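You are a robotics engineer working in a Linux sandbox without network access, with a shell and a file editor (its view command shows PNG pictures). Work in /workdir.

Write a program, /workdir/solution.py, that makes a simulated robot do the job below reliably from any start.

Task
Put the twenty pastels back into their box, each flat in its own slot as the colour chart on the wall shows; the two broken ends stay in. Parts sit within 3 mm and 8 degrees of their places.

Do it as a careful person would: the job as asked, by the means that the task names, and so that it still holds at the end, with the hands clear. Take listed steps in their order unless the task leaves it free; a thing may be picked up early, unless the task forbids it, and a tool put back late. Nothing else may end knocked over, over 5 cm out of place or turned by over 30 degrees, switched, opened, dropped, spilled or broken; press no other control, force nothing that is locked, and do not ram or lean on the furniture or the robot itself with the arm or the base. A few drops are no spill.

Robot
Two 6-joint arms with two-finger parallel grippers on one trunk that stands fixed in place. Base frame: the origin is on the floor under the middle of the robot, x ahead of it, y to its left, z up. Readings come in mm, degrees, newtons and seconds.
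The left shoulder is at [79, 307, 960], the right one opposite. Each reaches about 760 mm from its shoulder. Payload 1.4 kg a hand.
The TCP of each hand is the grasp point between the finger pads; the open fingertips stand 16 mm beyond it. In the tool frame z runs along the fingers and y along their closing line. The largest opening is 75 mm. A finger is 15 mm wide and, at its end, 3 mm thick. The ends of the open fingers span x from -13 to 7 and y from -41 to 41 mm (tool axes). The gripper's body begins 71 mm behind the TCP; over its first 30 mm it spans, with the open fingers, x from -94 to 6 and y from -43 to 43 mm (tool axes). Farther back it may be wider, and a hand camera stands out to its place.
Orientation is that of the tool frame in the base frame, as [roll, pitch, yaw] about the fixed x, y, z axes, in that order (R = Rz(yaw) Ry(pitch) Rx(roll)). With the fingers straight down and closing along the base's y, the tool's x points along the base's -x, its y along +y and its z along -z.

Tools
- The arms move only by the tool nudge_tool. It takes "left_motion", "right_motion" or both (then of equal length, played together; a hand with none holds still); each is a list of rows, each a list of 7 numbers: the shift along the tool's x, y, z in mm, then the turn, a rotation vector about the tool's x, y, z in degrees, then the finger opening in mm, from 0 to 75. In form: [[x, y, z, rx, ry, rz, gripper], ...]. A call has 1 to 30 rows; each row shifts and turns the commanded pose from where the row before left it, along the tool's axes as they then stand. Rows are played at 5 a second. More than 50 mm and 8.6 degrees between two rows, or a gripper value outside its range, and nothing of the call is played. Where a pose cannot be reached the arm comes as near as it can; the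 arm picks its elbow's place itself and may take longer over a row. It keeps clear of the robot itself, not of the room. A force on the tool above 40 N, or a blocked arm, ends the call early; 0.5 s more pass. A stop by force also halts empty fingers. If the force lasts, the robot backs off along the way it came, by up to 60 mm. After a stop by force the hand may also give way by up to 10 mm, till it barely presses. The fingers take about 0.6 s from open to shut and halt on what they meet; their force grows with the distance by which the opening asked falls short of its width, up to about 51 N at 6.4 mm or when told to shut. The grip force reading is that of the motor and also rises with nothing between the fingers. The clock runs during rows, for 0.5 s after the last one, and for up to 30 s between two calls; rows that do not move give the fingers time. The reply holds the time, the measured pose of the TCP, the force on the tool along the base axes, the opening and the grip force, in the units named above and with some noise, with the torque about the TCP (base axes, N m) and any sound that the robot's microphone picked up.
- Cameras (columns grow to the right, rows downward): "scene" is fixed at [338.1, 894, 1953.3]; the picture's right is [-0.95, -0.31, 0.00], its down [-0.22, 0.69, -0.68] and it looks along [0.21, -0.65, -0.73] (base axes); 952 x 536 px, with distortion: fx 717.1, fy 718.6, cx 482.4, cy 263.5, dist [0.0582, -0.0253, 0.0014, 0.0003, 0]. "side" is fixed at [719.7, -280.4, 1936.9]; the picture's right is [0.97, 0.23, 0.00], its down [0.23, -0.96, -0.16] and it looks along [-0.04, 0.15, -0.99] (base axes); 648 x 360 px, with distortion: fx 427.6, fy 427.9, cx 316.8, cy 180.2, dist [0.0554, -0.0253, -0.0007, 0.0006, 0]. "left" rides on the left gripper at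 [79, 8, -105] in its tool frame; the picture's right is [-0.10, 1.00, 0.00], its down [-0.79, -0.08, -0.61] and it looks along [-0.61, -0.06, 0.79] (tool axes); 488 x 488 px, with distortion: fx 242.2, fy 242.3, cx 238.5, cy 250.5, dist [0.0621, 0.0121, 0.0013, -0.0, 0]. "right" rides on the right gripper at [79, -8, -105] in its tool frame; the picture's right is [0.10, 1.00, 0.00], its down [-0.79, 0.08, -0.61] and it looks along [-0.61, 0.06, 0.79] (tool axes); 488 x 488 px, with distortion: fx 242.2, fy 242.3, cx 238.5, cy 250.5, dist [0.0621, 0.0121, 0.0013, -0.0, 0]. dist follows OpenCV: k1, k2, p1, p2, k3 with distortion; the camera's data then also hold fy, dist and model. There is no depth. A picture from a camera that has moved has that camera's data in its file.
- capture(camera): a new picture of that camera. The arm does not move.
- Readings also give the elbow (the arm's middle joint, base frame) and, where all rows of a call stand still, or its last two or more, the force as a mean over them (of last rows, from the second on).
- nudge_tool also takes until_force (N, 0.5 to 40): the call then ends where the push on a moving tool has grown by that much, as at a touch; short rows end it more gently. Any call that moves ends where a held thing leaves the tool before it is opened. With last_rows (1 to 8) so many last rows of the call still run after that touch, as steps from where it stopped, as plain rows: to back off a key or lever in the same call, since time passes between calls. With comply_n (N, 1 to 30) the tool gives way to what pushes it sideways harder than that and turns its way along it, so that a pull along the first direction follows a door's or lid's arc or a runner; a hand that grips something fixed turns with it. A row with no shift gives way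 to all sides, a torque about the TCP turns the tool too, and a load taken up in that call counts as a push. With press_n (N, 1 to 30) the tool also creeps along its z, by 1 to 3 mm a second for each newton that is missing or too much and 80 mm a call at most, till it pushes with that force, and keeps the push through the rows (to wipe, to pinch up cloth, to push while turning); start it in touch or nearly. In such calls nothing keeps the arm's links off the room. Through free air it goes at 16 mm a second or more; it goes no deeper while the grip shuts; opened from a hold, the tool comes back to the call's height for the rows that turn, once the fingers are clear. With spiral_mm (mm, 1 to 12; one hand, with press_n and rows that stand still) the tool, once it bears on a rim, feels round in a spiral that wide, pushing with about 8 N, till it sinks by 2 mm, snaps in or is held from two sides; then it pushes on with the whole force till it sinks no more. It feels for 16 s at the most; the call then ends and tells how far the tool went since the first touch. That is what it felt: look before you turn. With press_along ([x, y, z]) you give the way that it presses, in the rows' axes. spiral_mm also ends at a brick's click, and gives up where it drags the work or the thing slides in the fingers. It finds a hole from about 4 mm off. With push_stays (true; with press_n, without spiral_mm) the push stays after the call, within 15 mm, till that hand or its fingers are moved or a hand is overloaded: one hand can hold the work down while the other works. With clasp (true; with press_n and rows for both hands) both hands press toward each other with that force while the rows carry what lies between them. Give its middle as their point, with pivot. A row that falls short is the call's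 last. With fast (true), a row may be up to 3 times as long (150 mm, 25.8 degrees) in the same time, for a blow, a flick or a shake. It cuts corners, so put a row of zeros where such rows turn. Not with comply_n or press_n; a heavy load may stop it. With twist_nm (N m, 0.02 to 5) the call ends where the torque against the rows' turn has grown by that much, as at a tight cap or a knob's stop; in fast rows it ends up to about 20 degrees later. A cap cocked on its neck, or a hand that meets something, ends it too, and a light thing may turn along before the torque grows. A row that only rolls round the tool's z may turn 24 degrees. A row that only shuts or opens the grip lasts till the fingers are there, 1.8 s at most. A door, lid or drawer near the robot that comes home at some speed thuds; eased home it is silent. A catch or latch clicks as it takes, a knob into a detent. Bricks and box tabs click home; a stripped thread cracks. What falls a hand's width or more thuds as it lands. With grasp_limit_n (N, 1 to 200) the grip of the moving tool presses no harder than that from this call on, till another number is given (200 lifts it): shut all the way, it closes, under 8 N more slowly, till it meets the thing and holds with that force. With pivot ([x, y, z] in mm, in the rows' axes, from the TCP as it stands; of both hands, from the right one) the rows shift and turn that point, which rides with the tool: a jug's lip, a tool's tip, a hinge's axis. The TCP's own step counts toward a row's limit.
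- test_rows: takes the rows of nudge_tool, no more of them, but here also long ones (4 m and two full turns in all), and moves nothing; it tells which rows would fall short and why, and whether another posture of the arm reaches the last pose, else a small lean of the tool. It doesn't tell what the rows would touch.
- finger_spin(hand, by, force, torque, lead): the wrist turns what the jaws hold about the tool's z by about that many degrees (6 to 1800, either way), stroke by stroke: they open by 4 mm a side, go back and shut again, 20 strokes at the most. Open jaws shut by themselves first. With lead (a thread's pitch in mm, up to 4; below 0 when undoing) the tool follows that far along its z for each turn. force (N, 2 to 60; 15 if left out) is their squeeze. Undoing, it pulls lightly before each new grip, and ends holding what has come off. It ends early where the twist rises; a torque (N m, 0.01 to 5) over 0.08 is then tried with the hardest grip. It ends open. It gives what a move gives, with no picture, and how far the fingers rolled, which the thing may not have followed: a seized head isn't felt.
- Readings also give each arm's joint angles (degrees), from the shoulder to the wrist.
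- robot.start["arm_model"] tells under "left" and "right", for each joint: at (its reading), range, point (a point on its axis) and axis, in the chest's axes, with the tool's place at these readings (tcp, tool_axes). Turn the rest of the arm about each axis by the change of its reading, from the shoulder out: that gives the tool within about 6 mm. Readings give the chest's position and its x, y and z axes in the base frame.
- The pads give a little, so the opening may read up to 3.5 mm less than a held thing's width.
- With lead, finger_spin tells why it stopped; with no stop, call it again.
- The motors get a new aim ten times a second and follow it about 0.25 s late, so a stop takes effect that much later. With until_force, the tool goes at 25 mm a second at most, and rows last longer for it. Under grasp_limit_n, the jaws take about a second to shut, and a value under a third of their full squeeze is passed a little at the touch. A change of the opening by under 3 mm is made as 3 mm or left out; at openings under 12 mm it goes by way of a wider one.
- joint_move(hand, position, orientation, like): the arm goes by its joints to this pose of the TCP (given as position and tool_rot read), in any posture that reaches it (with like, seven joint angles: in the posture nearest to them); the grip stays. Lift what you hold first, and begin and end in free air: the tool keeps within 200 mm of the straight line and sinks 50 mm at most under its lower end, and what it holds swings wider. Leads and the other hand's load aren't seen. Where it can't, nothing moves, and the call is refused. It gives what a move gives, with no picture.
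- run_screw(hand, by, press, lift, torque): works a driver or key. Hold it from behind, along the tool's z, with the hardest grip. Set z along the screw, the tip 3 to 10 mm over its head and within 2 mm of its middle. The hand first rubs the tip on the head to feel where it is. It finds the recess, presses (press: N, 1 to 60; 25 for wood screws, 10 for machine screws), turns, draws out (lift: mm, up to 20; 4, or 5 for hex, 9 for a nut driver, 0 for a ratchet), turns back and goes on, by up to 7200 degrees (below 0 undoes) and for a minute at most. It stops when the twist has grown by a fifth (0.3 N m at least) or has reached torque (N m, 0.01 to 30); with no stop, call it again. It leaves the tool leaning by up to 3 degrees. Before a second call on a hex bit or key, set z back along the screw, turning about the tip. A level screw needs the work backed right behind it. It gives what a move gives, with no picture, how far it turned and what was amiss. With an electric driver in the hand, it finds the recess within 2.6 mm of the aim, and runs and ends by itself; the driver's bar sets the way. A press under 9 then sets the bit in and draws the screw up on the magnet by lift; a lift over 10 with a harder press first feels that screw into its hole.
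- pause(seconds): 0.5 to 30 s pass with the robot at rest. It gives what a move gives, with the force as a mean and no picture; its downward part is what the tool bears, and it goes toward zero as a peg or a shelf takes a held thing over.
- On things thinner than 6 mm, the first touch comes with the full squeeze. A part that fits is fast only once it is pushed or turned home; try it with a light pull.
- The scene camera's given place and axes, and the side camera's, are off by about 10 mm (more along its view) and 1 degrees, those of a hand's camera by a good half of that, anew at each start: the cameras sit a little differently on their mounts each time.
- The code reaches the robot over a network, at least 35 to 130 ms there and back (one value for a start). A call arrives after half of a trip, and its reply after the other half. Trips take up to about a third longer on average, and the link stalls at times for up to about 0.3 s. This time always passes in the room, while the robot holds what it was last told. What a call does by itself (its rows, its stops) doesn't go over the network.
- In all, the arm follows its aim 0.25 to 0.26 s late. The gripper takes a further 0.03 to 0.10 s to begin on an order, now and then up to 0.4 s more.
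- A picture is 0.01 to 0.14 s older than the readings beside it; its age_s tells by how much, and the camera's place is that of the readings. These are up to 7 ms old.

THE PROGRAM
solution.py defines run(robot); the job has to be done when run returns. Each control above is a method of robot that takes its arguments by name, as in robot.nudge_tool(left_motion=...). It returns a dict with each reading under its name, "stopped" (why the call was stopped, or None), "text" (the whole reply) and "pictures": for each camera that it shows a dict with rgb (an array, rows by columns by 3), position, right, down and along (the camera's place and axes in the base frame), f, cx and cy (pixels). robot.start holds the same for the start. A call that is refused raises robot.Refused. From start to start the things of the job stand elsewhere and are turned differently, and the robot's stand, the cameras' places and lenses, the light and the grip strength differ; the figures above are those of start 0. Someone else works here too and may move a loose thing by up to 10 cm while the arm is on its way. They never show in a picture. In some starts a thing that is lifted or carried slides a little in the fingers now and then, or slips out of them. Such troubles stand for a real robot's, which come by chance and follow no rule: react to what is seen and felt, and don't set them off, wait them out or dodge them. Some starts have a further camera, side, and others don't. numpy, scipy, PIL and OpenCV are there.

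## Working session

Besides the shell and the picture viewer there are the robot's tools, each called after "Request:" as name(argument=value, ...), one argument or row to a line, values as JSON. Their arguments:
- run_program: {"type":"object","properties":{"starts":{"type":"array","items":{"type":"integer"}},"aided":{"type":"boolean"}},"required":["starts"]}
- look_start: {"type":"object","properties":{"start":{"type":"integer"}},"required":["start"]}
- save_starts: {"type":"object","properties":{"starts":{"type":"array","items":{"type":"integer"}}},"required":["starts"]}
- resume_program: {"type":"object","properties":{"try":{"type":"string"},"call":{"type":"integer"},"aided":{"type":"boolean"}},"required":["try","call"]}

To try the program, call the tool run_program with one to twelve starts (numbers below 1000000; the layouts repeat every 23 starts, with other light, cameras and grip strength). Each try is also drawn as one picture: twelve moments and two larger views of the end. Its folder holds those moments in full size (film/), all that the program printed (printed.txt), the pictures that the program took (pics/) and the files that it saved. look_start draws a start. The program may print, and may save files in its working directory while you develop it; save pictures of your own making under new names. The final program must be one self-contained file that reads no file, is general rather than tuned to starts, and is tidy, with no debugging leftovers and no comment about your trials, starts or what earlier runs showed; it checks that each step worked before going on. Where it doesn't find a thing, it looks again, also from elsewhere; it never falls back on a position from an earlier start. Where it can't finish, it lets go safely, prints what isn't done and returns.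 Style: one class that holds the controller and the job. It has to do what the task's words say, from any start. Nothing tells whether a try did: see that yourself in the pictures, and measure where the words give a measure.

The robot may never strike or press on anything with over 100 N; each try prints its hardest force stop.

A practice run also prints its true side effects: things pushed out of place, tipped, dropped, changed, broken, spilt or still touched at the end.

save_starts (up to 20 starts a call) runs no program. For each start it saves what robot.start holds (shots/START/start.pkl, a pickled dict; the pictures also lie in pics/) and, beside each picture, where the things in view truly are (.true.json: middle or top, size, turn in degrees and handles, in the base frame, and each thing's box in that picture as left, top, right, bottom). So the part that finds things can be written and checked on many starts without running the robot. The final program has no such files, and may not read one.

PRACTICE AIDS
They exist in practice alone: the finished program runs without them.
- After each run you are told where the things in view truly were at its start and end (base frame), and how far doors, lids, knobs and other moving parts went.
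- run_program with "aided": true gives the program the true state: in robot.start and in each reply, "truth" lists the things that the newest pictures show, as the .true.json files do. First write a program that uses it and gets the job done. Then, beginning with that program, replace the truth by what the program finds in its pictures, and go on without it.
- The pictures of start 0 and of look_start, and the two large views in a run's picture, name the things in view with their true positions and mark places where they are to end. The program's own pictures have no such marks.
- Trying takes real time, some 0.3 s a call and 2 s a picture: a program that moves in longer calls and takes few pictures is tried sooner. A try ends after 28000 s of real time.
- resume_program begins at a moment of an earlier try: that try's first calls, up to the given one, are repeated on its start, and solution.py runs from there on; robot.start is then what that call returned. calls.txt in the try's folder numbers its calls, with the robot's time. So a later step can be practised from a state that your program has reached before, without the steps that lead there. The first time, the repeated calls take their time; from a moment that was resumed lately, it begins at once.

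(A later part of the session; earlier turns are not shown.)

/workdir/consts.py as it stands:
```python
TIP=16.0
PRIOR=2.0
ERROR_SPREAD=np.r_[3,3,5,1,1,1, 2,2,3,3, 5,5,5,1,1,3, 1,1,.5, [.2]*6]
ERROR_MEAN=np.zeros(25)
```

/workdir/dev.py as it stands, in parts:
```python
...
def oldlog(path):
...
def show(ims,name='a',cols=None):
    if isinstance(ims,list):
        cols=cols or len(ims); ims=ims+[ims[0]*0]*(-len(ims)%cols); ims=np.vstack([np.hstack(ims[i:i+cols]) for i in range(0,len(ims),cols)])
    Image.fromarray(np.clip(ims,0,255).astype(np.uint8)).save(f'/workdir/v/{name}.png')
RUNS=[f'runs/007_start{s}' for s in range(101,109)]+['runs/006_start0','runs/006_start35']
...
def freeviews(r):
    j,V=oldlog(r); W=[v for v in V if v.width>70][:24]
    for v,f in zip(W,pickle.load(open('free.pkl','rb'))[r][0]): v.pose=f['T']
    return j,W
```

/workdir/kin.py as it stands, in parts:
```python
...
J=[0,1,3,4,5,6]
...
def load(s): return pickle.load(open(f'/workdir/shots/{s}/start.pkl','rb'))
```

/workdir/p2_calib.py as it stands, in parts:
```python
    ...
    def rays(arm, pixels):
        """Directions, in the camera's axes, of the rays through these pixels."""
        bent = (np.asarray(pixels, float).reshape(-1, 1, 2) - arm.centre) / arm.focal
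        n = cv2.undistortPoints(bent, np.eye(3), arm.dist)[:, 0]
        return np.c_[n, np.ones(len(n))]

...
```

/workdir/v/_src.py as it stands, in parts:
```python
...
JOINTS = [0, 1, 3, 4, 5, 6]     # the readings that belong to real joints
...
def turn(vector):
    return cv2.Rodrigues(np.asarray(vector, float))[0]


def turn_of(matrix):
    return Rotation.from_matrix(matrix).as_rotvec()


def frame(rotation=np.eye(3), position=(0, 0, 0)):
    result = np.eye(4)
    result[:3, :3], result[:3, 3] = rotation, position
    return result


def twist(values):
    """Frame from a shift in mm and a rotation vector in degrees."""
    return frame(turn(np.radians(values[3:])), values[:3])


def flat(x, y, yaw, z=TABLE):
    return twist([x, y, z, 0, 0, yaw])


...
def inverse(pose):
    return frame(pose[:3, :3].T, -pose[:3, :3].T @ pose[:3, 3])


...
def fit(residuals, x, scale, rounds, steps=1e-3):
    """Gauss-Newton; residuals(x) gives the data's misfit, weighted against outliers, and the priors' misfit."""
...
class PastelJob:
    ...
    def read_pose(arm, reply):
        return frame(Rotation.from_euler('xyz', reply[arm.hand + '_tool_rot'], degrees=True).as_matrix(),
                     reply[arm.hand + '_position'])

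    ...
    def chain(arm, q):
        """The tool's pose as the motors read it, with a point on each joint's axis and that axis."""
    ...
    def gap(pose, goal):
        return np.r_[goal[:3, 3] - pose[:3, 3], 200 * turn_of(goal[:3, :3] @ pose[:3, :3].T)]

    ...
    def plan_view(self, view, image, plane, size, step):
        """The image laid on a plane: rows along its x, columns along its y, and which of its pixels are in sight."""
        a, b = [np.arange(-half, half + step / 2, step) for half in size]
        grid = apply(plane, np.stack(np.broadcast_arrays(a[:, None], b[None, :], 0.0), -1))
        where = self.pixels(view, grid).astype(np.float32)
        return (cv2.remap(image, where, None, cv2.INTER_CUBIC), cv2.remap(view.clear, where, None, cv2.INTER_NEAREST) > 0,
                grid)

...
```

View /workdir/v/a.png

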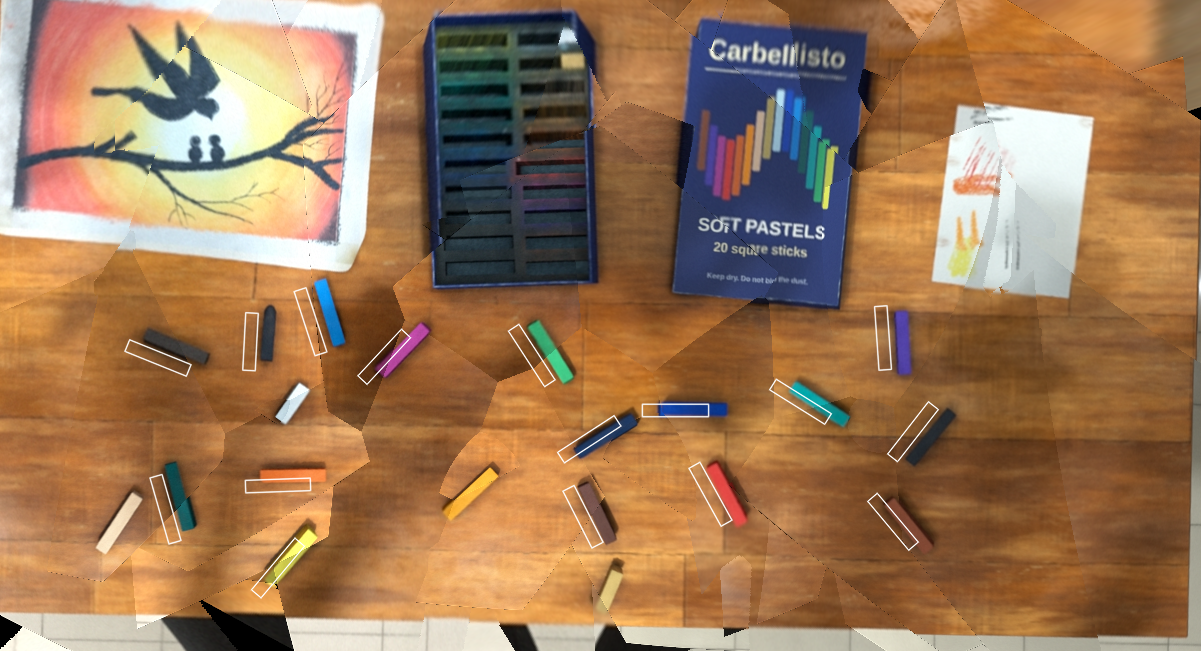

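```bash
cd /workdir && cat > t21.py <<'E'
from dev import *
D=pickle.load(open('free.pkl','rb')); J=PastelJob
for r in sys.argv[1:]:
    W,arms=D[r]
    for a in arms:
        U=[v for v in W if v['h']==a.hand]; print(r,a.hand)
        for i,k in ((0,3),(1,2),(8,6),(10,9)):
            q=U[k]['q'].copy(); q[0]=U[i]['q'][0]
            Ti=U[i]['T']@inverse(J.chain(a,U[i]['q'])[0]@a.mount)@J.chain(a,q)[0]@a.mount
            S=U[k]['T']@inverse(Ti); w=np.degrees(turn_of(S[:3,:3])); c=np.linalg.solve(np.eye(2)-S[:2,:2],S[:2,3]+S[:2,2]*920)
            print('  ',i,k,round(U[k]['q'][0]-U[i]['q'][0],2),w,c)
        for v in U:
            N=J.chain(a,v['q'])[0]@a.mount; t=np.radians(-v['q'][0]*a.side); R=turn([0,0,-t]); e=J.gap(N,v['T'])
            if r.endswith('102'): print(v['q'].round(),R@e[:3],R@np.degrees(e[3:]/200))
E
python3 t21.py runs/007_start102 runs/007_start101
```

```text
runs/007_start102 left
   0 3 47.91 [  0.19   0.55 -48.01] [ 49.23 295.90]
   1 2 51.32 [ -0.03   0.77 -51.75] [ 57.87 302.21]
   8 6 32.46 [  0.04   0.26 -32.22] [ 51.94 295.60]
   10 9 15.43 [ -0.08   0.15 -15.18] [ 51.49 289.75]
[ -6.00  28.00  90.00  63.00  99.00 -89.00] [  6.76 -18.13  -6.93] [ -1.13  -4.98  -2.91]
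[-10.00  51.00  47.00  80.00  91.00 -94.00] [ 16.15 -19.28  -5.75] [ -0.88  -5.12  -2.61]
[ 41.00  52.00  50.00  78.00  99.00 -92.00] [ 16.81 -24.84  -9.31] [ -1.13  -4.41  -3.02]
[ 42.00  31.00  88.00  63.00  99.00 -90.00] [ 14.52 -27.10  -8.29] [ -1.14  -4.42  -3.01]
[ 28.00  51.00  49.00  80.00  91.00 -46.00] [ 23.43 -13.40 -14.10] [ -1.02  -4.82  -2.87]
[ 22.00  51.00  55.00  44.00  90.00  -1.00] [ 23.35  -7.35  -2.21] [  0.45  -4.60  -3.34]
[ 22.00  42.00  70.00  68.00  81.00  90.00] [ -6.48  -6.69  -4.43] [ -1.32  -5.44  -3.08]
[ 22.00  42.00  83.00  43.00  84.00  64.00] [  0.64  -6.31  -6.46] [ -0.87  -5.19  -3.69]
[-10.00  30.00  88.00  62.00  81.00  89.00] [-10.26  -1.18  -3.22] [ -1.34  -5.70  -3.32]
[  1.00  44.00  63.00  79.00  83.00  43.00] [  4.53   1.97 -14.51] [ -1.64  -5.57  -2.50]
[-15.00  44.00  63.00  79.00  83.00  43.00] [  1.55   2.92 -13.94] [ -1.59  -5.72  -2.76]
[ 15.00  53.00  62.00  65.00  89.00  -8.00] [ 18.05  -5.02 -16.02] [ -1.31  -4.86  -2.66]
runs/007_start102 right
   0 3 47.32 [ -0.81  -0.28  47.22] [ 79.01 -304.01]
   1 2 51.09 [ -0.29  -0.31  51.57] [ 71.09 -300.11]
   8 6 32.62 [ -0.46  -0.12  32.56] [ 78.09 -305.71]
   10 9 15.62 [ -0.14  -0.07  15.42] [ 73.17 -307.56]
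[ -5.00  28.00  89.00  63.00  99.00 -89.00] [  3.85  -6.92  -6.21] [ -0.05   4.68  -1.27]
[-11.00  52.00  46.00  81.00  91.00 -95.00] [ -6.85 -12.93  -8.27] [ -0.48   5.21  -1.90]
[ 40.00  53.00  47.00  79.00  99.00 -92.00] [ -8.13 -17.34  -5.94] [ -0.84   4.99  -1.43]
[ 42.00  31.00  88.00  63.00  99.00 -90.00] [ -5.13 -20.05  -4.96] [ -0.88   4.67  -1.41]
[ 28.00  51.00  48.00  80.00  90.00 -47.00] [ -5.82 -15.99   1.73] [ -1.13   4.64  -1.60]
[ 22.00  51.00  55.00  44.00  91.00  -1.00] [ -5.43 -19.20  -2.02] [ -0.76   5.00  -2.16]
[ 23.00  43.00  68.00  69.00  81.00  90.00] [  3.07 -22.65 -10.50] [ -1.91   5.13  -1.33]
[ 22.00  43.00  83.00  43.00  84.00  64.00] [  3.76 -18.78  -5.46] [ -1.68   5.12  -1.60]
[-10.00  31.00  87.00  62.00  81.00  89.00] [  7.71 -11.87 -10.53] [ -1.44   5.20  -1.25]
[  1.00  44.00  63.00  79.00  83.00  43.00] [  6.16 -16.32  -0.08] [ -1.51   4.79  -1.62]
[-15.00  44.00  62.00  80.00  83.00  43.00] [  7.78 -11.55  -0.31] [ -1.39   4.88  -1.41]
[ 15.00  54.00  61.00  65.00  90.00  -8.00] [ -0.61 -16.16   4.17] [ -1.17   4.67  -1.83]
runs/007_start101 left
   0 3 47.99 [  1.42   0.33 -48.16] [ 60.64 298.34]
   1 2 51.36 [  1.13   0.13 -51.49] [ 58.64 298.56]
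   8 6 32.88 [  0.91   0.23 -32.71] [ 57.67 298.08]
   10 9 15.76 [  0.43  -0.02 -15.55] [ 55.54 299.81]
runs/007_start101 right
   0 3 47.03 [ -1.23  -0.00  46.87] [ 63.21 -301.21]
   1 2 51.05 [ -0.94   0.19  51.06] [ 61.88 -302.16]
   8 6 32.89 [ -0.80   0.06  32.76] [ 62.80 -301.37]
   10 9 15.87 [ -0.29  -0.07  15.51] [ 60.42 -300.15]
```

```bash
cd /workdir && cat > t22.py <<'E'
from dev import *
D=pickle.load(open('free.pkl','rb')); J=PastelJob
G=dict(base=6,off=6,mount=6,sag=3,back=6,gauge=3,scale=1,cap=1)
SP=dict(base=[3,3,3,1,1,1],off=3,mount=[7,7,7,1,1,1],sag=2,back=.3,gauge=[10,10,2],scale=1,cap=.3)
def model(p,a,v,mode,c0):
    z=lambda k:p.get(k,np.zeros(G[k])); q=v['q']; s,e,w=np.sin(np.radians(np.cumsum(q[1:4]))); load=np.array([.55*s+.35*e+.1*w,.75*e+.25*w,w])
    t=q+z('off')+np.r_[0,z('sag')*load,0,0]+z('back')*np.tanh((q-v['qc'])/.3)
    foot=frame(position=a.point[0]); T=foot@twist(z('base'))@inverse(foot)@J.chain(a,t)[0]; N=J.chain(a,q)[0]
    e=T[:3,3]-N[:3,3]; n=np.linalg.norm(e)+1e-6; c=c0*np.exp(z('cap')[0])
    T[:3,3]=N[:3,3]+e*{'none':1,'tanh':np.tanh(n/c)*c/n,'clip':min(1,c/n)}[mode]
    g=z('gauge'); T=flat(450+g[0],g[1],g[2],0)@flat(-450,0,0,0)@T@a.mount@twist(z('mount'))
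    T[:3,3]=(T[:3,3]-[450,0,760])*(1+z('scale')/100)+[450,0,760]; p['n']=n; return T
use=list(G); un=lambda x:dict(zip(use,np.split(x,np.cumsum([G[k] for k in use])[:-1]))); sp=np.concatenate([np.broadcast_to(SP[k],G[k]) for k in use])
for r in ('runs/007_start102','runs/007_start107','runs/007_start104'):
    W,arms=D[r]
    for a in arms:
        U=[v for v in W if v['h']==a.hand]
        for mode,c0 in (('none',1),('tanh',15),('clip',15)):
            f=lambda x:(np.concatenate([J.gap(model(un(x),a,v,mode,c0),v['T']) for v in U]),.4*x/sp)
            from scipy.optimize import least_squares
            x=least_squares(lambda x:np.concatenate(f(x)),np.zeros(len(sp))+.01,x_scale=sp,max_nfev=25).x; p=un(x); print(r[-3:],a.hand,mode,f(x)[0].std().round(2),(c0*np.exp(p['cap'])).round(1),p['off'].round(1).tolist(),p['mount'].round(1).tolist(),p['gauge'].round(1).tolist())
E
python3 t22.py
```

```text
102 left none 0.97 [  1.00] [1.2, -3.0, 3.3, -6.7, -1.5, -2.0] [4.4, 4.3, 10.6, 0.1, -0.0, 0.0] [-0.6, -3.5, 0.5]
102 left tanh 0.93 [ 32.40] [0.5, -2.1, 3.9, -7.8, -1.7, -2.8] [3.4, 5.1, 10.7, 0.1, 0.5, -0.6] [-1.1, -6.1, -0.3]
102 left clip 0.81 [ 25.60] [1.1, -2.8, 3.3, -7.7, -1.6, -0.2] [8.7, 4.3, 13.0, 0.1, -1.1, 1.4] [-1.0, -0.0, 0.3]
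102 right none 0.87 [  1.00] [-1.8, 3.1, -3.8, 6.3, 1.4, 0.3] [-0.7, 0.1, 2.3, -0.5, -0.2, -0.1] [3.2, -3.0, 0.7]
102 right tanh 0.84 [ 21.30] [1.7, 3.4, -5.4, 6.5, 1.4, 0.4] [-0.6, 0.4, 0.9, -0.5, -0.2, -0.0] [14.3, -25.2, -3.0]
102 right clip 0.81 [ 19.80] [1.0, 3.2, -5.2, 6.8, 1.4, 0.2] [0.1, 2.4, -2.6, -0.5, -0.3, 0.2] [19.3, -18.5, -2.2]
107 left none 0.23 [  1.00] [1.6, 1.0, 0.1, 0.1, 3.4, 2.6] [-0.9, 4.8, 1.6, -0.3, 0.0, -0.3] [-1.7, -1.5, 0.0]
107 left tanh 0.23 [ 16.70] [1.1, 0.9, 0.1, 0.1, 3.4, 2.4] [-1.2, 4.9, 1.5, -0.3, 0.1, -0.4] [-4.9, -4.7, -0.5]
107 left clip 0.23 [ 15.00] [1.6, 1.0, 0.1, 0.1, 3.4, 2.6] [-0.9, 4.8, 1.6, -0.3, 0.0, -0.3] [-1.7, -1.5, 0.0]
107 right none 0.65 [  1.00] [-1.3, 1.7, -1.9, 4.3, -1.0, 2.5] [6.2, -4.7, -3.8, 0.3, 0.2, 0.2] [0.6, -2.2, 0.2]
107 right tanh 0.63 [ 32.20] [-1.3, 1.0, -2.3, 4.9, -1.0, 3.6] [4.6, -5.9, -4.0, 0.3, 0.8, -0.7] [-3.4, -0.2, 0.3]
107 right clip 0.55 [ 22.00] [-0.6, 1.2, -2.5, 5.2, -1.0, 3.0] [5.8, -5.6, -3.2, 0.3, 0.4, -0.1] [5.0, -3.7, -0.4]
104 left none 0.29 [  1.00] [1.6, 0.8, -0.7, 0.0, 2.0, -4.3] [0.1, 5.0, -1.6, 0.5, -0.2, 0.5] [-1.6, -2.9, 0.4]
104 left tanh 0.29 [ 18.00] [1.0, 0.8, -0.7, -0.0, 2.0, -4.2] [0.5, 4.9, -1.5, 0.5, -0.3, 0.6] [-6.2, -8.4, -0.3]
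104 left clip 0.29 [ 15.00] [1.6, 0.8, -0.7, 0.0, 2.0, -4.3] [0.1, 5.0, -1.6, 0.5, -0.2, 0.5] [-1.6, -2.9, 0.4]
104 right none 0.35 [  1.00] [-0.3, 0.8, -0.7, 3.7, 1.5, -2.3] [-1.9, -0.1, -5.2, 0.4, 0.1, -0.1] [2.8, 1.0, 0.2]
104 right tanh 0.34 [ 25.10] [-0.2, 0.6, -1.2, 3.5, 1.5, -2.6] [-1.9, 0.2, -6.4, 0.4, 0.0, 0.1] [2.1, -1.7, 0.1]
104 right clip 0.3 [ 21.20] [-0.6, 1.0, -1.3, 3.3, 1.5, -2.7] [-2.2, 0.9, -7.7, 0.4, -0.0, 0.1] [6.6, 2.3, 0.6]
```

```bash
cd /workdir && cat > t23.py <<'E'
from dev import *
import copy
D=pickle.load(open('free.pkl','rb')); J=PastelJob
G=dict(base=6,off=4,mount=6,sag=3,back=6,gain=6,sin=12,link=18,axis=18,scale=1,tcp=3,world=3,aff=9,qw=18)
SP=dict(base=[19,19,19,1,1,3],off=8,mount=[17,17,17,2,2,4],sag=2,back=.3,gain=.3,sin=10,link=30,axis=10,scale=1,tcp=10,world=10,aff=20,qw=20)
def model(p,a,v):
    z=lambda k:p.get(k,np.zeros(G[k])); q=v['q']; s,e,w=np.sin(np.radians(np.cumsum(q[1:4]))); load=np.array([.55*s+.35*e+.1*w,.75*e+.25*w,w])
    t=q+np.r_[0,z('off'),0]+np.r_[0,z('sag')*load,0,0]+z('back')*np.tanh((q-v['qc'])/.3)+z('gain')*(q-[15,45,65,65,90,0])+z('sin')[:6]*np.sin(np.radians(q))+z('sin')[6:]*np.cos(np.radians(q))
    b=copy.copy(a); b.point=a.point+z('link').reshape(6,3); ax=a.axis+np.radians(z('axis').reshape(6,3)); b.axis=ax/np.linalg.norm(ax,axis=1)[:,None]
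    T,P,Ax=J.chain(b,t); T[:3,:3]=turn(np.radians(z('world')))@turn(np.radians(z('tcp')@Ax[[0,3,4]]))@T[:3,:3]
    T[:3,3]+=z('aff').reshape(3,3)@(T[:3,3]-[450,200*a.side,850])/100+z('qw').reshape(3,6)@(q-[15,45,65,65,90,0])/50
    foot=frame(position=a.point[0]); T=foot@twist(z('base'))@inverse(foot)@T@a.mount@twist(z('mount'))
    T[:3,3]=(T[:3,3]-[450,0,760])*(1+z('scale')/100)+[450,0,760]; return T
def r1(p,a,v): return J.gap(model(p,a,v),v['T'])
for ex in sys.argv[1:]:
    use='base off mount sag back scale'.split()+[k for k in ex.split() if k!='-']; un=lambda x:dict(zip(use,np.split(x,np.cumsum([G[k] for k in use])[:-1]))); sp=np.concatenate([np.broadcast_to(SP[k],G[k]) for k in use]); S=[]
    for r in ('runs/007_start102','runs/007_start107'):
        W,arms=D[r]
        for a in arms:
            U=[v for v in W if v['h']==a.hand]; f=lambda x:(np.concatenate([r1(un(x),a,v) for v in U]),.4*x/sp)
            x=fit(f,np.zeros(len(sp)),100,5); S.append(f(x)[0].std())
            if ex in('tcp','aff'): print(r[-3:],a.hand[0],un(x)[ex],un(x)['off'])
    print(ex.ljust(10),np.array(S))
E
python3 t23.py - tcp world aff link axis sin qw
```

```text
-          [  0.97   0.87   0.23   0.65]
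102 l [ -0.38   0.87   0.95] [ -4.82   3.74  -6.58  -2.30]
102 r [  0.76  -0.28  -0.00] [  3.29  -3.83   6.84   1.34]
107 l [ -0.16   0.06  -0.01] [  0.80   0.14   0.09   3.43]
107 r [  0.09  -1.43  -1.12] [  3.79  -2.10   5.25  -0.04]
tcp        [  0.90   0.85   0.23   0.59]
world      [  0.92   0.85   0.23   0.63]
102 l [  5.55   1.44  -3.49  -1.66   0.49   1.86   0.11  -0.44  -0.88] [ -0.76   4.37  -7.47  -1.76]
102 r [ -2.32   0.58   5.52  -3.10   0.82   2.78  -0.95  -0.24  -1.60] [ -0.90  -3.54   9.68   1.41]
107 l [  1.39   0.22   0.10  -0.51   1.14  -0.07  -0.15  -0.11   0.86] [  0.70   0.26   0.37   3.38]
107 r [  0.16   1.15   2.73   1.72   0.26   3.05  -0.58  -0.41  -0.27] [  0.85  -2.67   6.22  -0.85]
aff        [  0.79   0.75   0.22   0.48]
link       [  0.80   0.76   0.22   0.52]
axis       [  0.68   0.76   0.21   0.47]
sin        [  0.85   0.76   0.18   0.58]
qw         [  0.42   0.41   0.17   0.25]
```

```bash
cd /workdir && cat > t24.py <<'E'
from dev import *
out=[]
for r in RUNS[1:4]:
    j,V=oldlog(r)
    for a in j.arms[:1] if r!=RUNS[1] else j.arms:
        W=[v for v in V if v.arm is a]; m=np.mean([(v.rgb/255.)**2.2 for v in W[:12]],0)**(1/2.2)*255
        out+=[cv2.resize(x[185:275,130:350].astype(np.uint8),None,fx=3.5,fy=3.5,interpolation=cv2.INTER_CUBIC) for x in (m,W[12].rgb)]
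show(out,cols=2)
E
python3 t24.py
```

```text
(no output)
```

View /workdir/v/a.png

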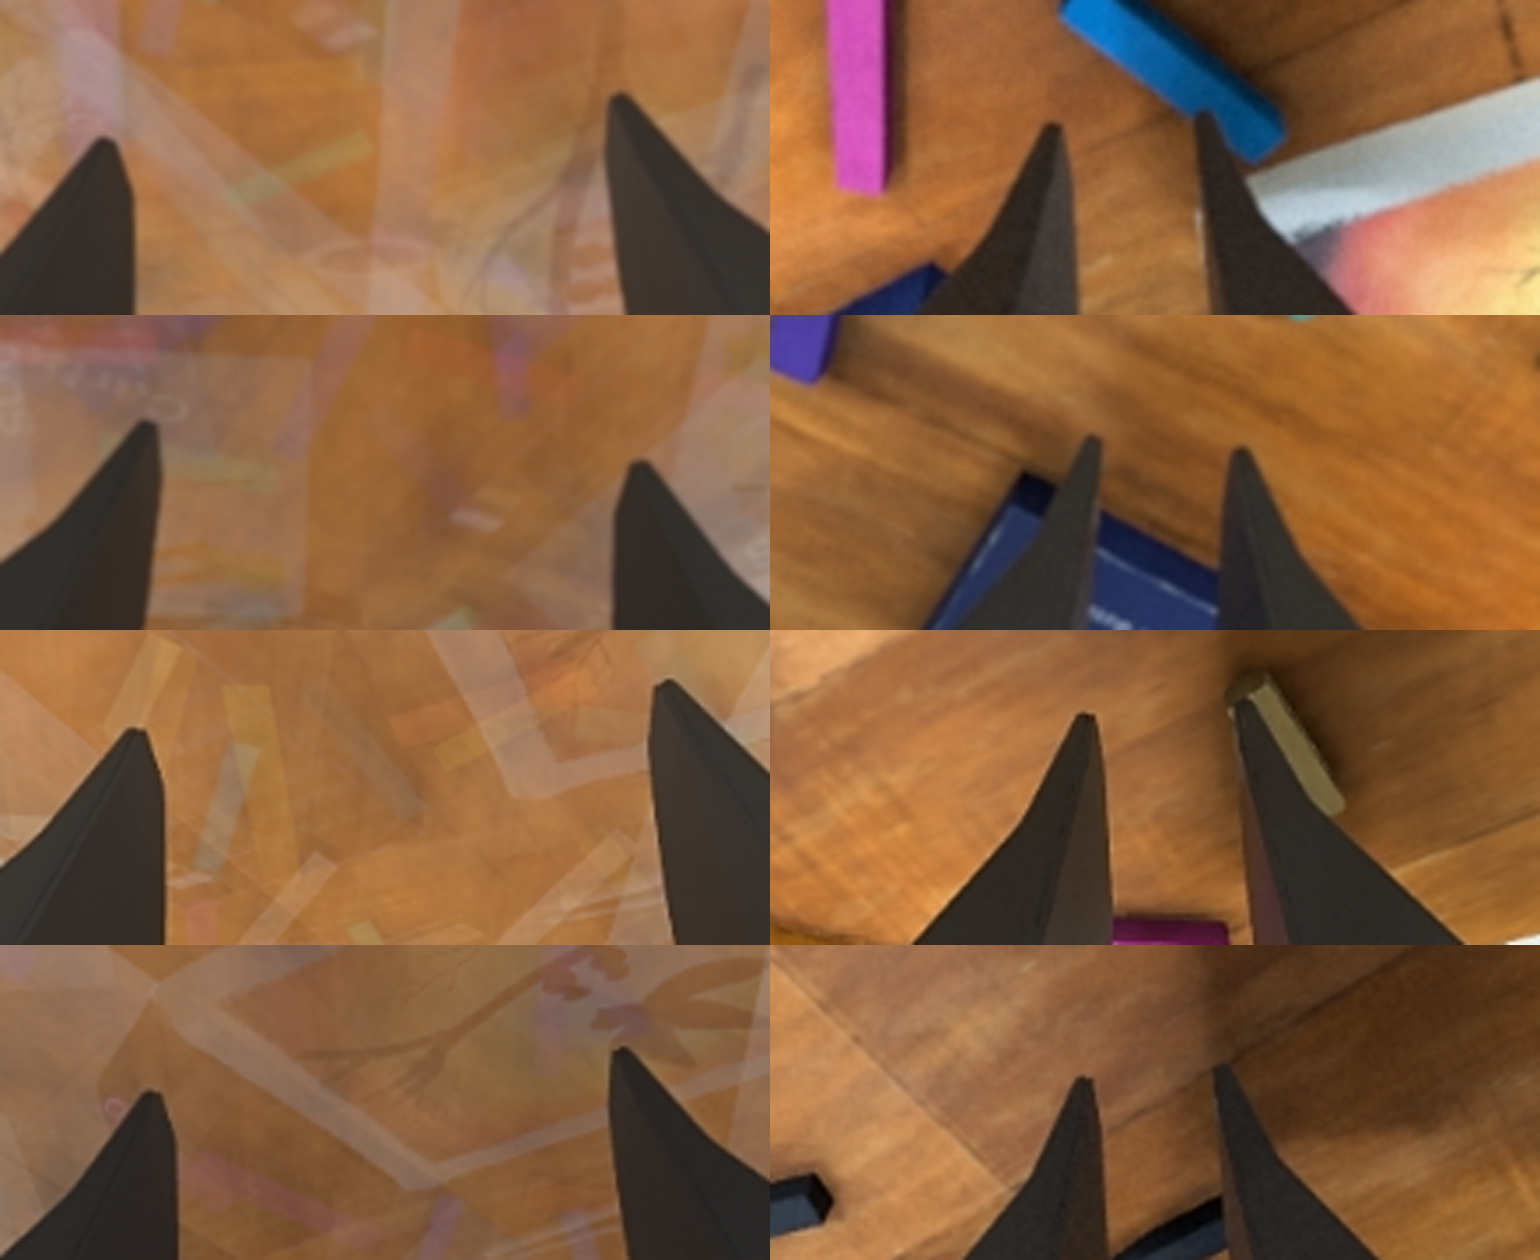

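```bash
cd /workdir && cat >> p2_calib.py <<'E'
    def find_fingers(self, arm, views):
        """From pictures with the fingers wide open: which pixels they hide and where their tips are."""
        level = np.mean([(view.rgb[..., 0] / 255.0) ** GAMMA for view in views], 0).astype(np.float32)
        level = cv2.GaussianBlur(level, (0, 0), 0.7)
        seen = level > 0.3 * np.median(level[:180])
        seen[:170], seen[340:] = True, False
        _, parts = cv2.connectedComponents((~seen).astype(np.uint8))
        hidden = parts == parts[-1, 0]
        arm.clear = cv2.erode((~hidden).astype(np.uint8), np.ones((7, 7)), borderValue=0)
        tips = []
        for first, last in ((120, 240), (240, 360)):
            rows, columns = np.nonzero(hidden[:300, first:last])
            row, column = rows.min(), int(round(columns[rows <= rows.min() + 1].mean())) + first
            patch = cv2.resize(level[row - 6:row + 7, column - 8:column + 9], None, fx=10, fy=10,
                               interpolation=cv2.INTER_CUBIC)
            rows, columns = np.nonzero(patch < (np.median(patch[:40]) + patch.min()) / 2)
            tips.append((column - 8.45 + columns[rows < rows.min() + 15].mean() / 10, row - 6.45 + rows.min() / 10))
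        a, b = self.rays(arm, tips)
        tool = inverse(arm.mount @ twist(arm.errors[10:16]))[:3, :3]
        normal = np.cross(a, b) / np.linalg.norm(np.cross(a, b))
        across = inverse(arm.mount)[:3, 1]
        across = across - normal * (normal @ across)
        across /= np.linalg.norm(across)
        depths = np.linalg.lstsq(np.c_[-a, b], TIP_SPAN * across, rcond=None)[0]
        along = tool[:, 2] - across * (across @ tool[:, 2])
        along /= np.linalg.norm(along)
        arm.grip = frame(np.c_[np.cross(across, along), across, along], (depths[0] * a + depths[1] * b) / 2)
        arm.grip = arm.grip @ frame(position=(-TIP_EDGE, 0, 0))
        return tips

E
cat >> consts.py <<'E'
GAMMA=2.2
TIP_SPAN=78.0
TIP_EDGE=0.0
E
cat > t25.py <<'E'
from dev import *
D=pickle.load(open('free.pkl','rb')); M=[]
for r in RUNS:
    j,V=oldlog(r); E=pickle.load(open(r+'/err.pkl','rb'))
    for a,e in zip(j.arms,E):
        a.errors=e; W=[v for v in V if v.arm is a]; t=j.find_fingers(a,W[:12]); N=a.mount@a.grip; B=a.mount@twist(e[10:16])@a.grip; g=a.grip.copy(); M.append(N[:3,3])
        s=''
        if len(W)>12 and 0:
            pass
        print(r[-3:],a.hand[0],np.ravel(t),N[:3,3],np.degrees(turn_of(N[:3,:3])),B[:3,3],np.hypot(B[0,3]+44,B[1,3]).round(1))
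        if r.endswith('102'):
            for f in [f for f in D[r][0] if f['h']==a.hand]:
                T=flat(450,0,-1.2,0)@flat(-455,14,0,0)@f['T']@g@frame(position=(0,0,-16)); d=j.gap(j.chain(a,f['q'])[0],T); print('     ',f['q'].round(),d[:3],np.degrees(d[3:]/200))
print(np.mean(M,0),np.std(M,0))
E
python3 t25.py
```

```text
101 l [174.57 221.05 307.92 210.05] [  8.83   2.96  19.81] [ -0.11   0.45   0.19] [  6.30  -1.12  13.84] 50.3
101 r [185.36 211.05 315.98 221.35] [  8.12   6.79  22.03] [  0.19   0.75  -0.34] [  6.18  -0.33  15.76] 50.2
102 l [159.26 223.65 306.96 210.95] [ 16.06  -2.02   6.88] [  0.03  -0.82  -0.05] [  3.61   4.20  31.52] 47.8
      [ -6.00  28.00  90.00  63.00  99.00 -89.00] [ 15.42   9.93   5.11] [ -1.50  -5.12  -4.09]
      [-10.00  51.00  47.00  80.00  91.00 -94.00] [ 25.74  11.77   3.55] [ -0.82  -5.23  -3.81]
      [ 41.00  52.00  50.00  78.00  99.00 -92.00] [  3.51  -8.95   2.60] [ -4.35  -1.96  -4.21]
      [ 42.00  31.00  88.00  63.00  99.00 -90.00] [  0.85  -7.62   3.58] [ -4.42  -1.89  -4.17]
      [ 28.00  51.00  49.00  80.00  91.00 -46.00] [  8.13  -0.09  -0.65] [ -4.04  -3.88  -4.06]
      [ 22.00  51.00  55.00  44.00  90.00  -1.00] [ -1.98  -5.43   5.67] [ -1.78  -5.14  -4.53]
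      [ 22.00  42.00  70.00  68.00  81.00  90.00] [ -5.76 -11.55   7.68] [ -2.59  -4.86  -4.19]
      [ 22.00  42.00  83.00  43.00  84.00  64.00] [ -9.70 -11.91   7.95] [ -2.29  -5.10  -4.62]
      [-10.00  30.00  88.00  62.00  81.00  89.00] [  9.21  -4.49   9.03] [  0.45  -5.76  -4.42]
      [  1.00  44.00  63.00  79.00  83.00  43.00] [  6.27  -0.66   1.25] [ -1.23  -6.16  -3.60]
      [-15.00  44.00  63.00  79.00  83.00  43.00] [  9.41   1.56   1.95] [  0.54  -6.41  -3.86]
      [ 15.00  53.00  62.00  65.00  89.00  -8.00] [  4.77   1.80  -0.84] [ -2.94  -5.06  -3.80]
102 r [171.04 214.25 312.66 225.95] [ 10.69   0.90  11.10] [  0.09   0.60  -0.16] [  8.97   0.51   4.59] 53.0
      [ -5.00  28.00  89.00  63.00  99.00 -89.00] [-20.01  -1.21   1.37] [ -0.16   4.68  -2.27]
      [-11.00  52.00  46.00  81.00  91.00 -95.00] [-32.35  -7.81  -2.26] [ -0.06   5.20  -2.92]
      [ 40.00  53.00  47.00  79.00  99.00 -92.00] [ -0.78 -19.03   1.07] [ -4.25   2.85  -2.44]
      [ 42.00  31.00  88.00  63.00  99.00 -90.00] [  3.39 -17.06   2.07] [ -4.14   2.49  -2.40]
      [ 28.00  51.00  48.00  80.00  90.00 -47.00] [-13.65 -18.85   2.42] [ -3.75   3.68  -2.63]
      [ 22.00  51.00  55.00  44.00  91.00  -1.00] [-18.42 -17.98 -12.60] [ -2.92   4.87  -3.28]
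      [ 23.00  43.00  68.00  69.00  81.00  90.00] [ -6.34  -3.93  -2.50] [ -3.15   4.33  -2.39]
      [ 22.00  43.00  83.00  43.00  84.00  64.00] [-11.99  -2.97  -3.51] [ -3.06   4.66  -2.54]
      [-10.00  31.00  87.00  62.00  81.00  89.00] [-14.46   9.36  -3.09] [  0.15   5.33  -2.31]
      [  1.00  44.00  63.00  79.00  83.00  43.00] [-20.19   0.97   4.02] [ -1.14   5.27  -2.66]
      [-15.00  44.00  62.00  80.00  83.00  43.00] [-22.77   8.75   3.66] [  0.46   5.44  -2.46]
      [ 15.00  54.00  61.00  65.00  90.00  -8.00] [-22.14 -11.35   3.74] [ -2.60   4.76  -2.86]
103 l [168.00 212.45 320.75 198.55] [ 20.41   3.88   7.34] [  0.07   0.44  -0.13] [  6.40  -1.13  14.70] 50.4
103 r [183.86 220.05 315.69 231.45] [  4.14   7.10  17.16] [ -0.04   0.29   0.07] [  6.26  -0.14  13.15] 50.3
104 l [172.55 226.15 307.62 213.75] [  7.01   0.96  16.69] [  0.19  -0.33  -0.32] [  6.35   4.16  14.93] 50.5
104 r [175.87 221.05 307.00 232.05] [  3.22   2.53  17.95] [ -0.06  -0.41   0.10] [  6.38  -2.14  11.99] 50.4
105 l [152.71 231.15 301.33 219.15] [ 12.58  -6.21   3.47] [ -0.06   0.51   0.09] [  6.10   1.19  11.81] 50.1
105 r [162.30 216.05 307.19 226.95] [ 11.51  -1.90   8.03] [  0.30   0.54  -0.49] [  6.85  -3.44  14.75] 51.0
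106 l [160.24 234.05 294.25 223.75] [  4.91  -6.47  13.59] [ -0.15  -0.02   0.24] [  6.20  -2.49  13.04] 50.3
106 r [175.36 231.25 307.27 243.85] [ -2.38   2.11  12.96] [ -0.43  -0.13   0.63] [  6.21   1.14  13.74] 50.2
107 l [171.26 220.45 309.25 208.35] [ 11.48   2.25  16.06] [  0.01   0.30  -0.01] [  7.15  -2.32  14.05] 51.2
107 r [162.28 227.55 295.13 238.55] [ -0.26  -5.98  14.52] [ -0.05  -0.16   0.08] [  7.02   3.24  11.31] 51.1
108 l [170.48 231.25 304.04 221.75] [  5.06  -1.01  15.25] [ -0.40  -0.29   0.64] [  6.37   0.22  12.94] 50.4
108 r [167.33 215.55 304.42 227.05] [  7.54  -1.99  14.47] [ -0.01   0.57   0.02] [  6.65  -2.83  11.88] 50.7
rt0 l [156.58 223.45 311.73 208.65] [ 19.95  -1.20   1.78] [  0.23   0.43  -0.41] [  6.58  -0.53  10.03] 50.6
rt0 r [164.59 223.55 318.27 236.75] [ 12.04   0.94  -1.23] [ -0.10  -0.43   0.16] [  6.56   1.90  11.01] 50.6
t35 l [176.22 235.85 303.26 224.65] [ -2.00   0.71  20.15] [  0.14  -0.12  -0.21] [  6.58   4.23  13.43] 50.8
t35 r [164.55 203.85 306.66 216.45] [ 15.34  -2.85  14.21] [ -0.05   0.59   0.09] [  7.75  -2.37  13.26] 51.8
[  8.71   0.07  12.61] [  6.36   3.72   6.20]
```

```bash
cd /workdir && cat > t26.py <<'E'
from dev import *
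for r in RUNS[:3]+RUNS[6:7]:
    L=pickle.load(open(r+'/log.pkl','rb')); j,V=oldlog(r)
    for a in j.arms:
        G=[j.gap(j.chain(a,np.array(x[2][a.hand+'_joint angles'])[JOINTS])[0],j.read_pose(a,x[2])) for x in L if 'left_position' in x[2]]
        print(r,a.hand,np.abs(G).max(0))
D=pickle.load(open('free.pkl','rb'))
# local check of pair 0-1 with dense correlation
j,W=freeviews(RUNS[1])
out=[]
for i in (0,1,8,10):
    im,cl,g=j.plan_view(W[i],W[i].rgb,flat(500,-400,0),(200,190),.8); out.append(im*cl[...,None])
show(out+[out[0]//2+out[1]//2,out[0]//2+out[3]//2],cols=3)
E
python3 t26.py
```

```text
runs/007_start101 left [  0.81   0.72   0.56   0.34   0.46   0.38]
runs/007_start101 right [  0.65   0.72   0.51   0.36   0.34   0.39]
runs/007_start102 left [  0.73   0.43   0.51   0.27   0.48   0.38]
runs/007_start102 right [  0.53   0.51   0.60   0.28   0.58   0.42]
runs/007_start103 left [  0.48   0.66   0.72   0.48   0.33   0.41]
runs/007_start103 right [  0.60   0.52   0.75   0.27   0.41   0.38]
runs/007_start107 left [  0.47   0.55   0.51   0.21   0.44   0.39]
runs/007_start107 right [  0.45   0.62   0.66   0.21   0.32   0.38]
```

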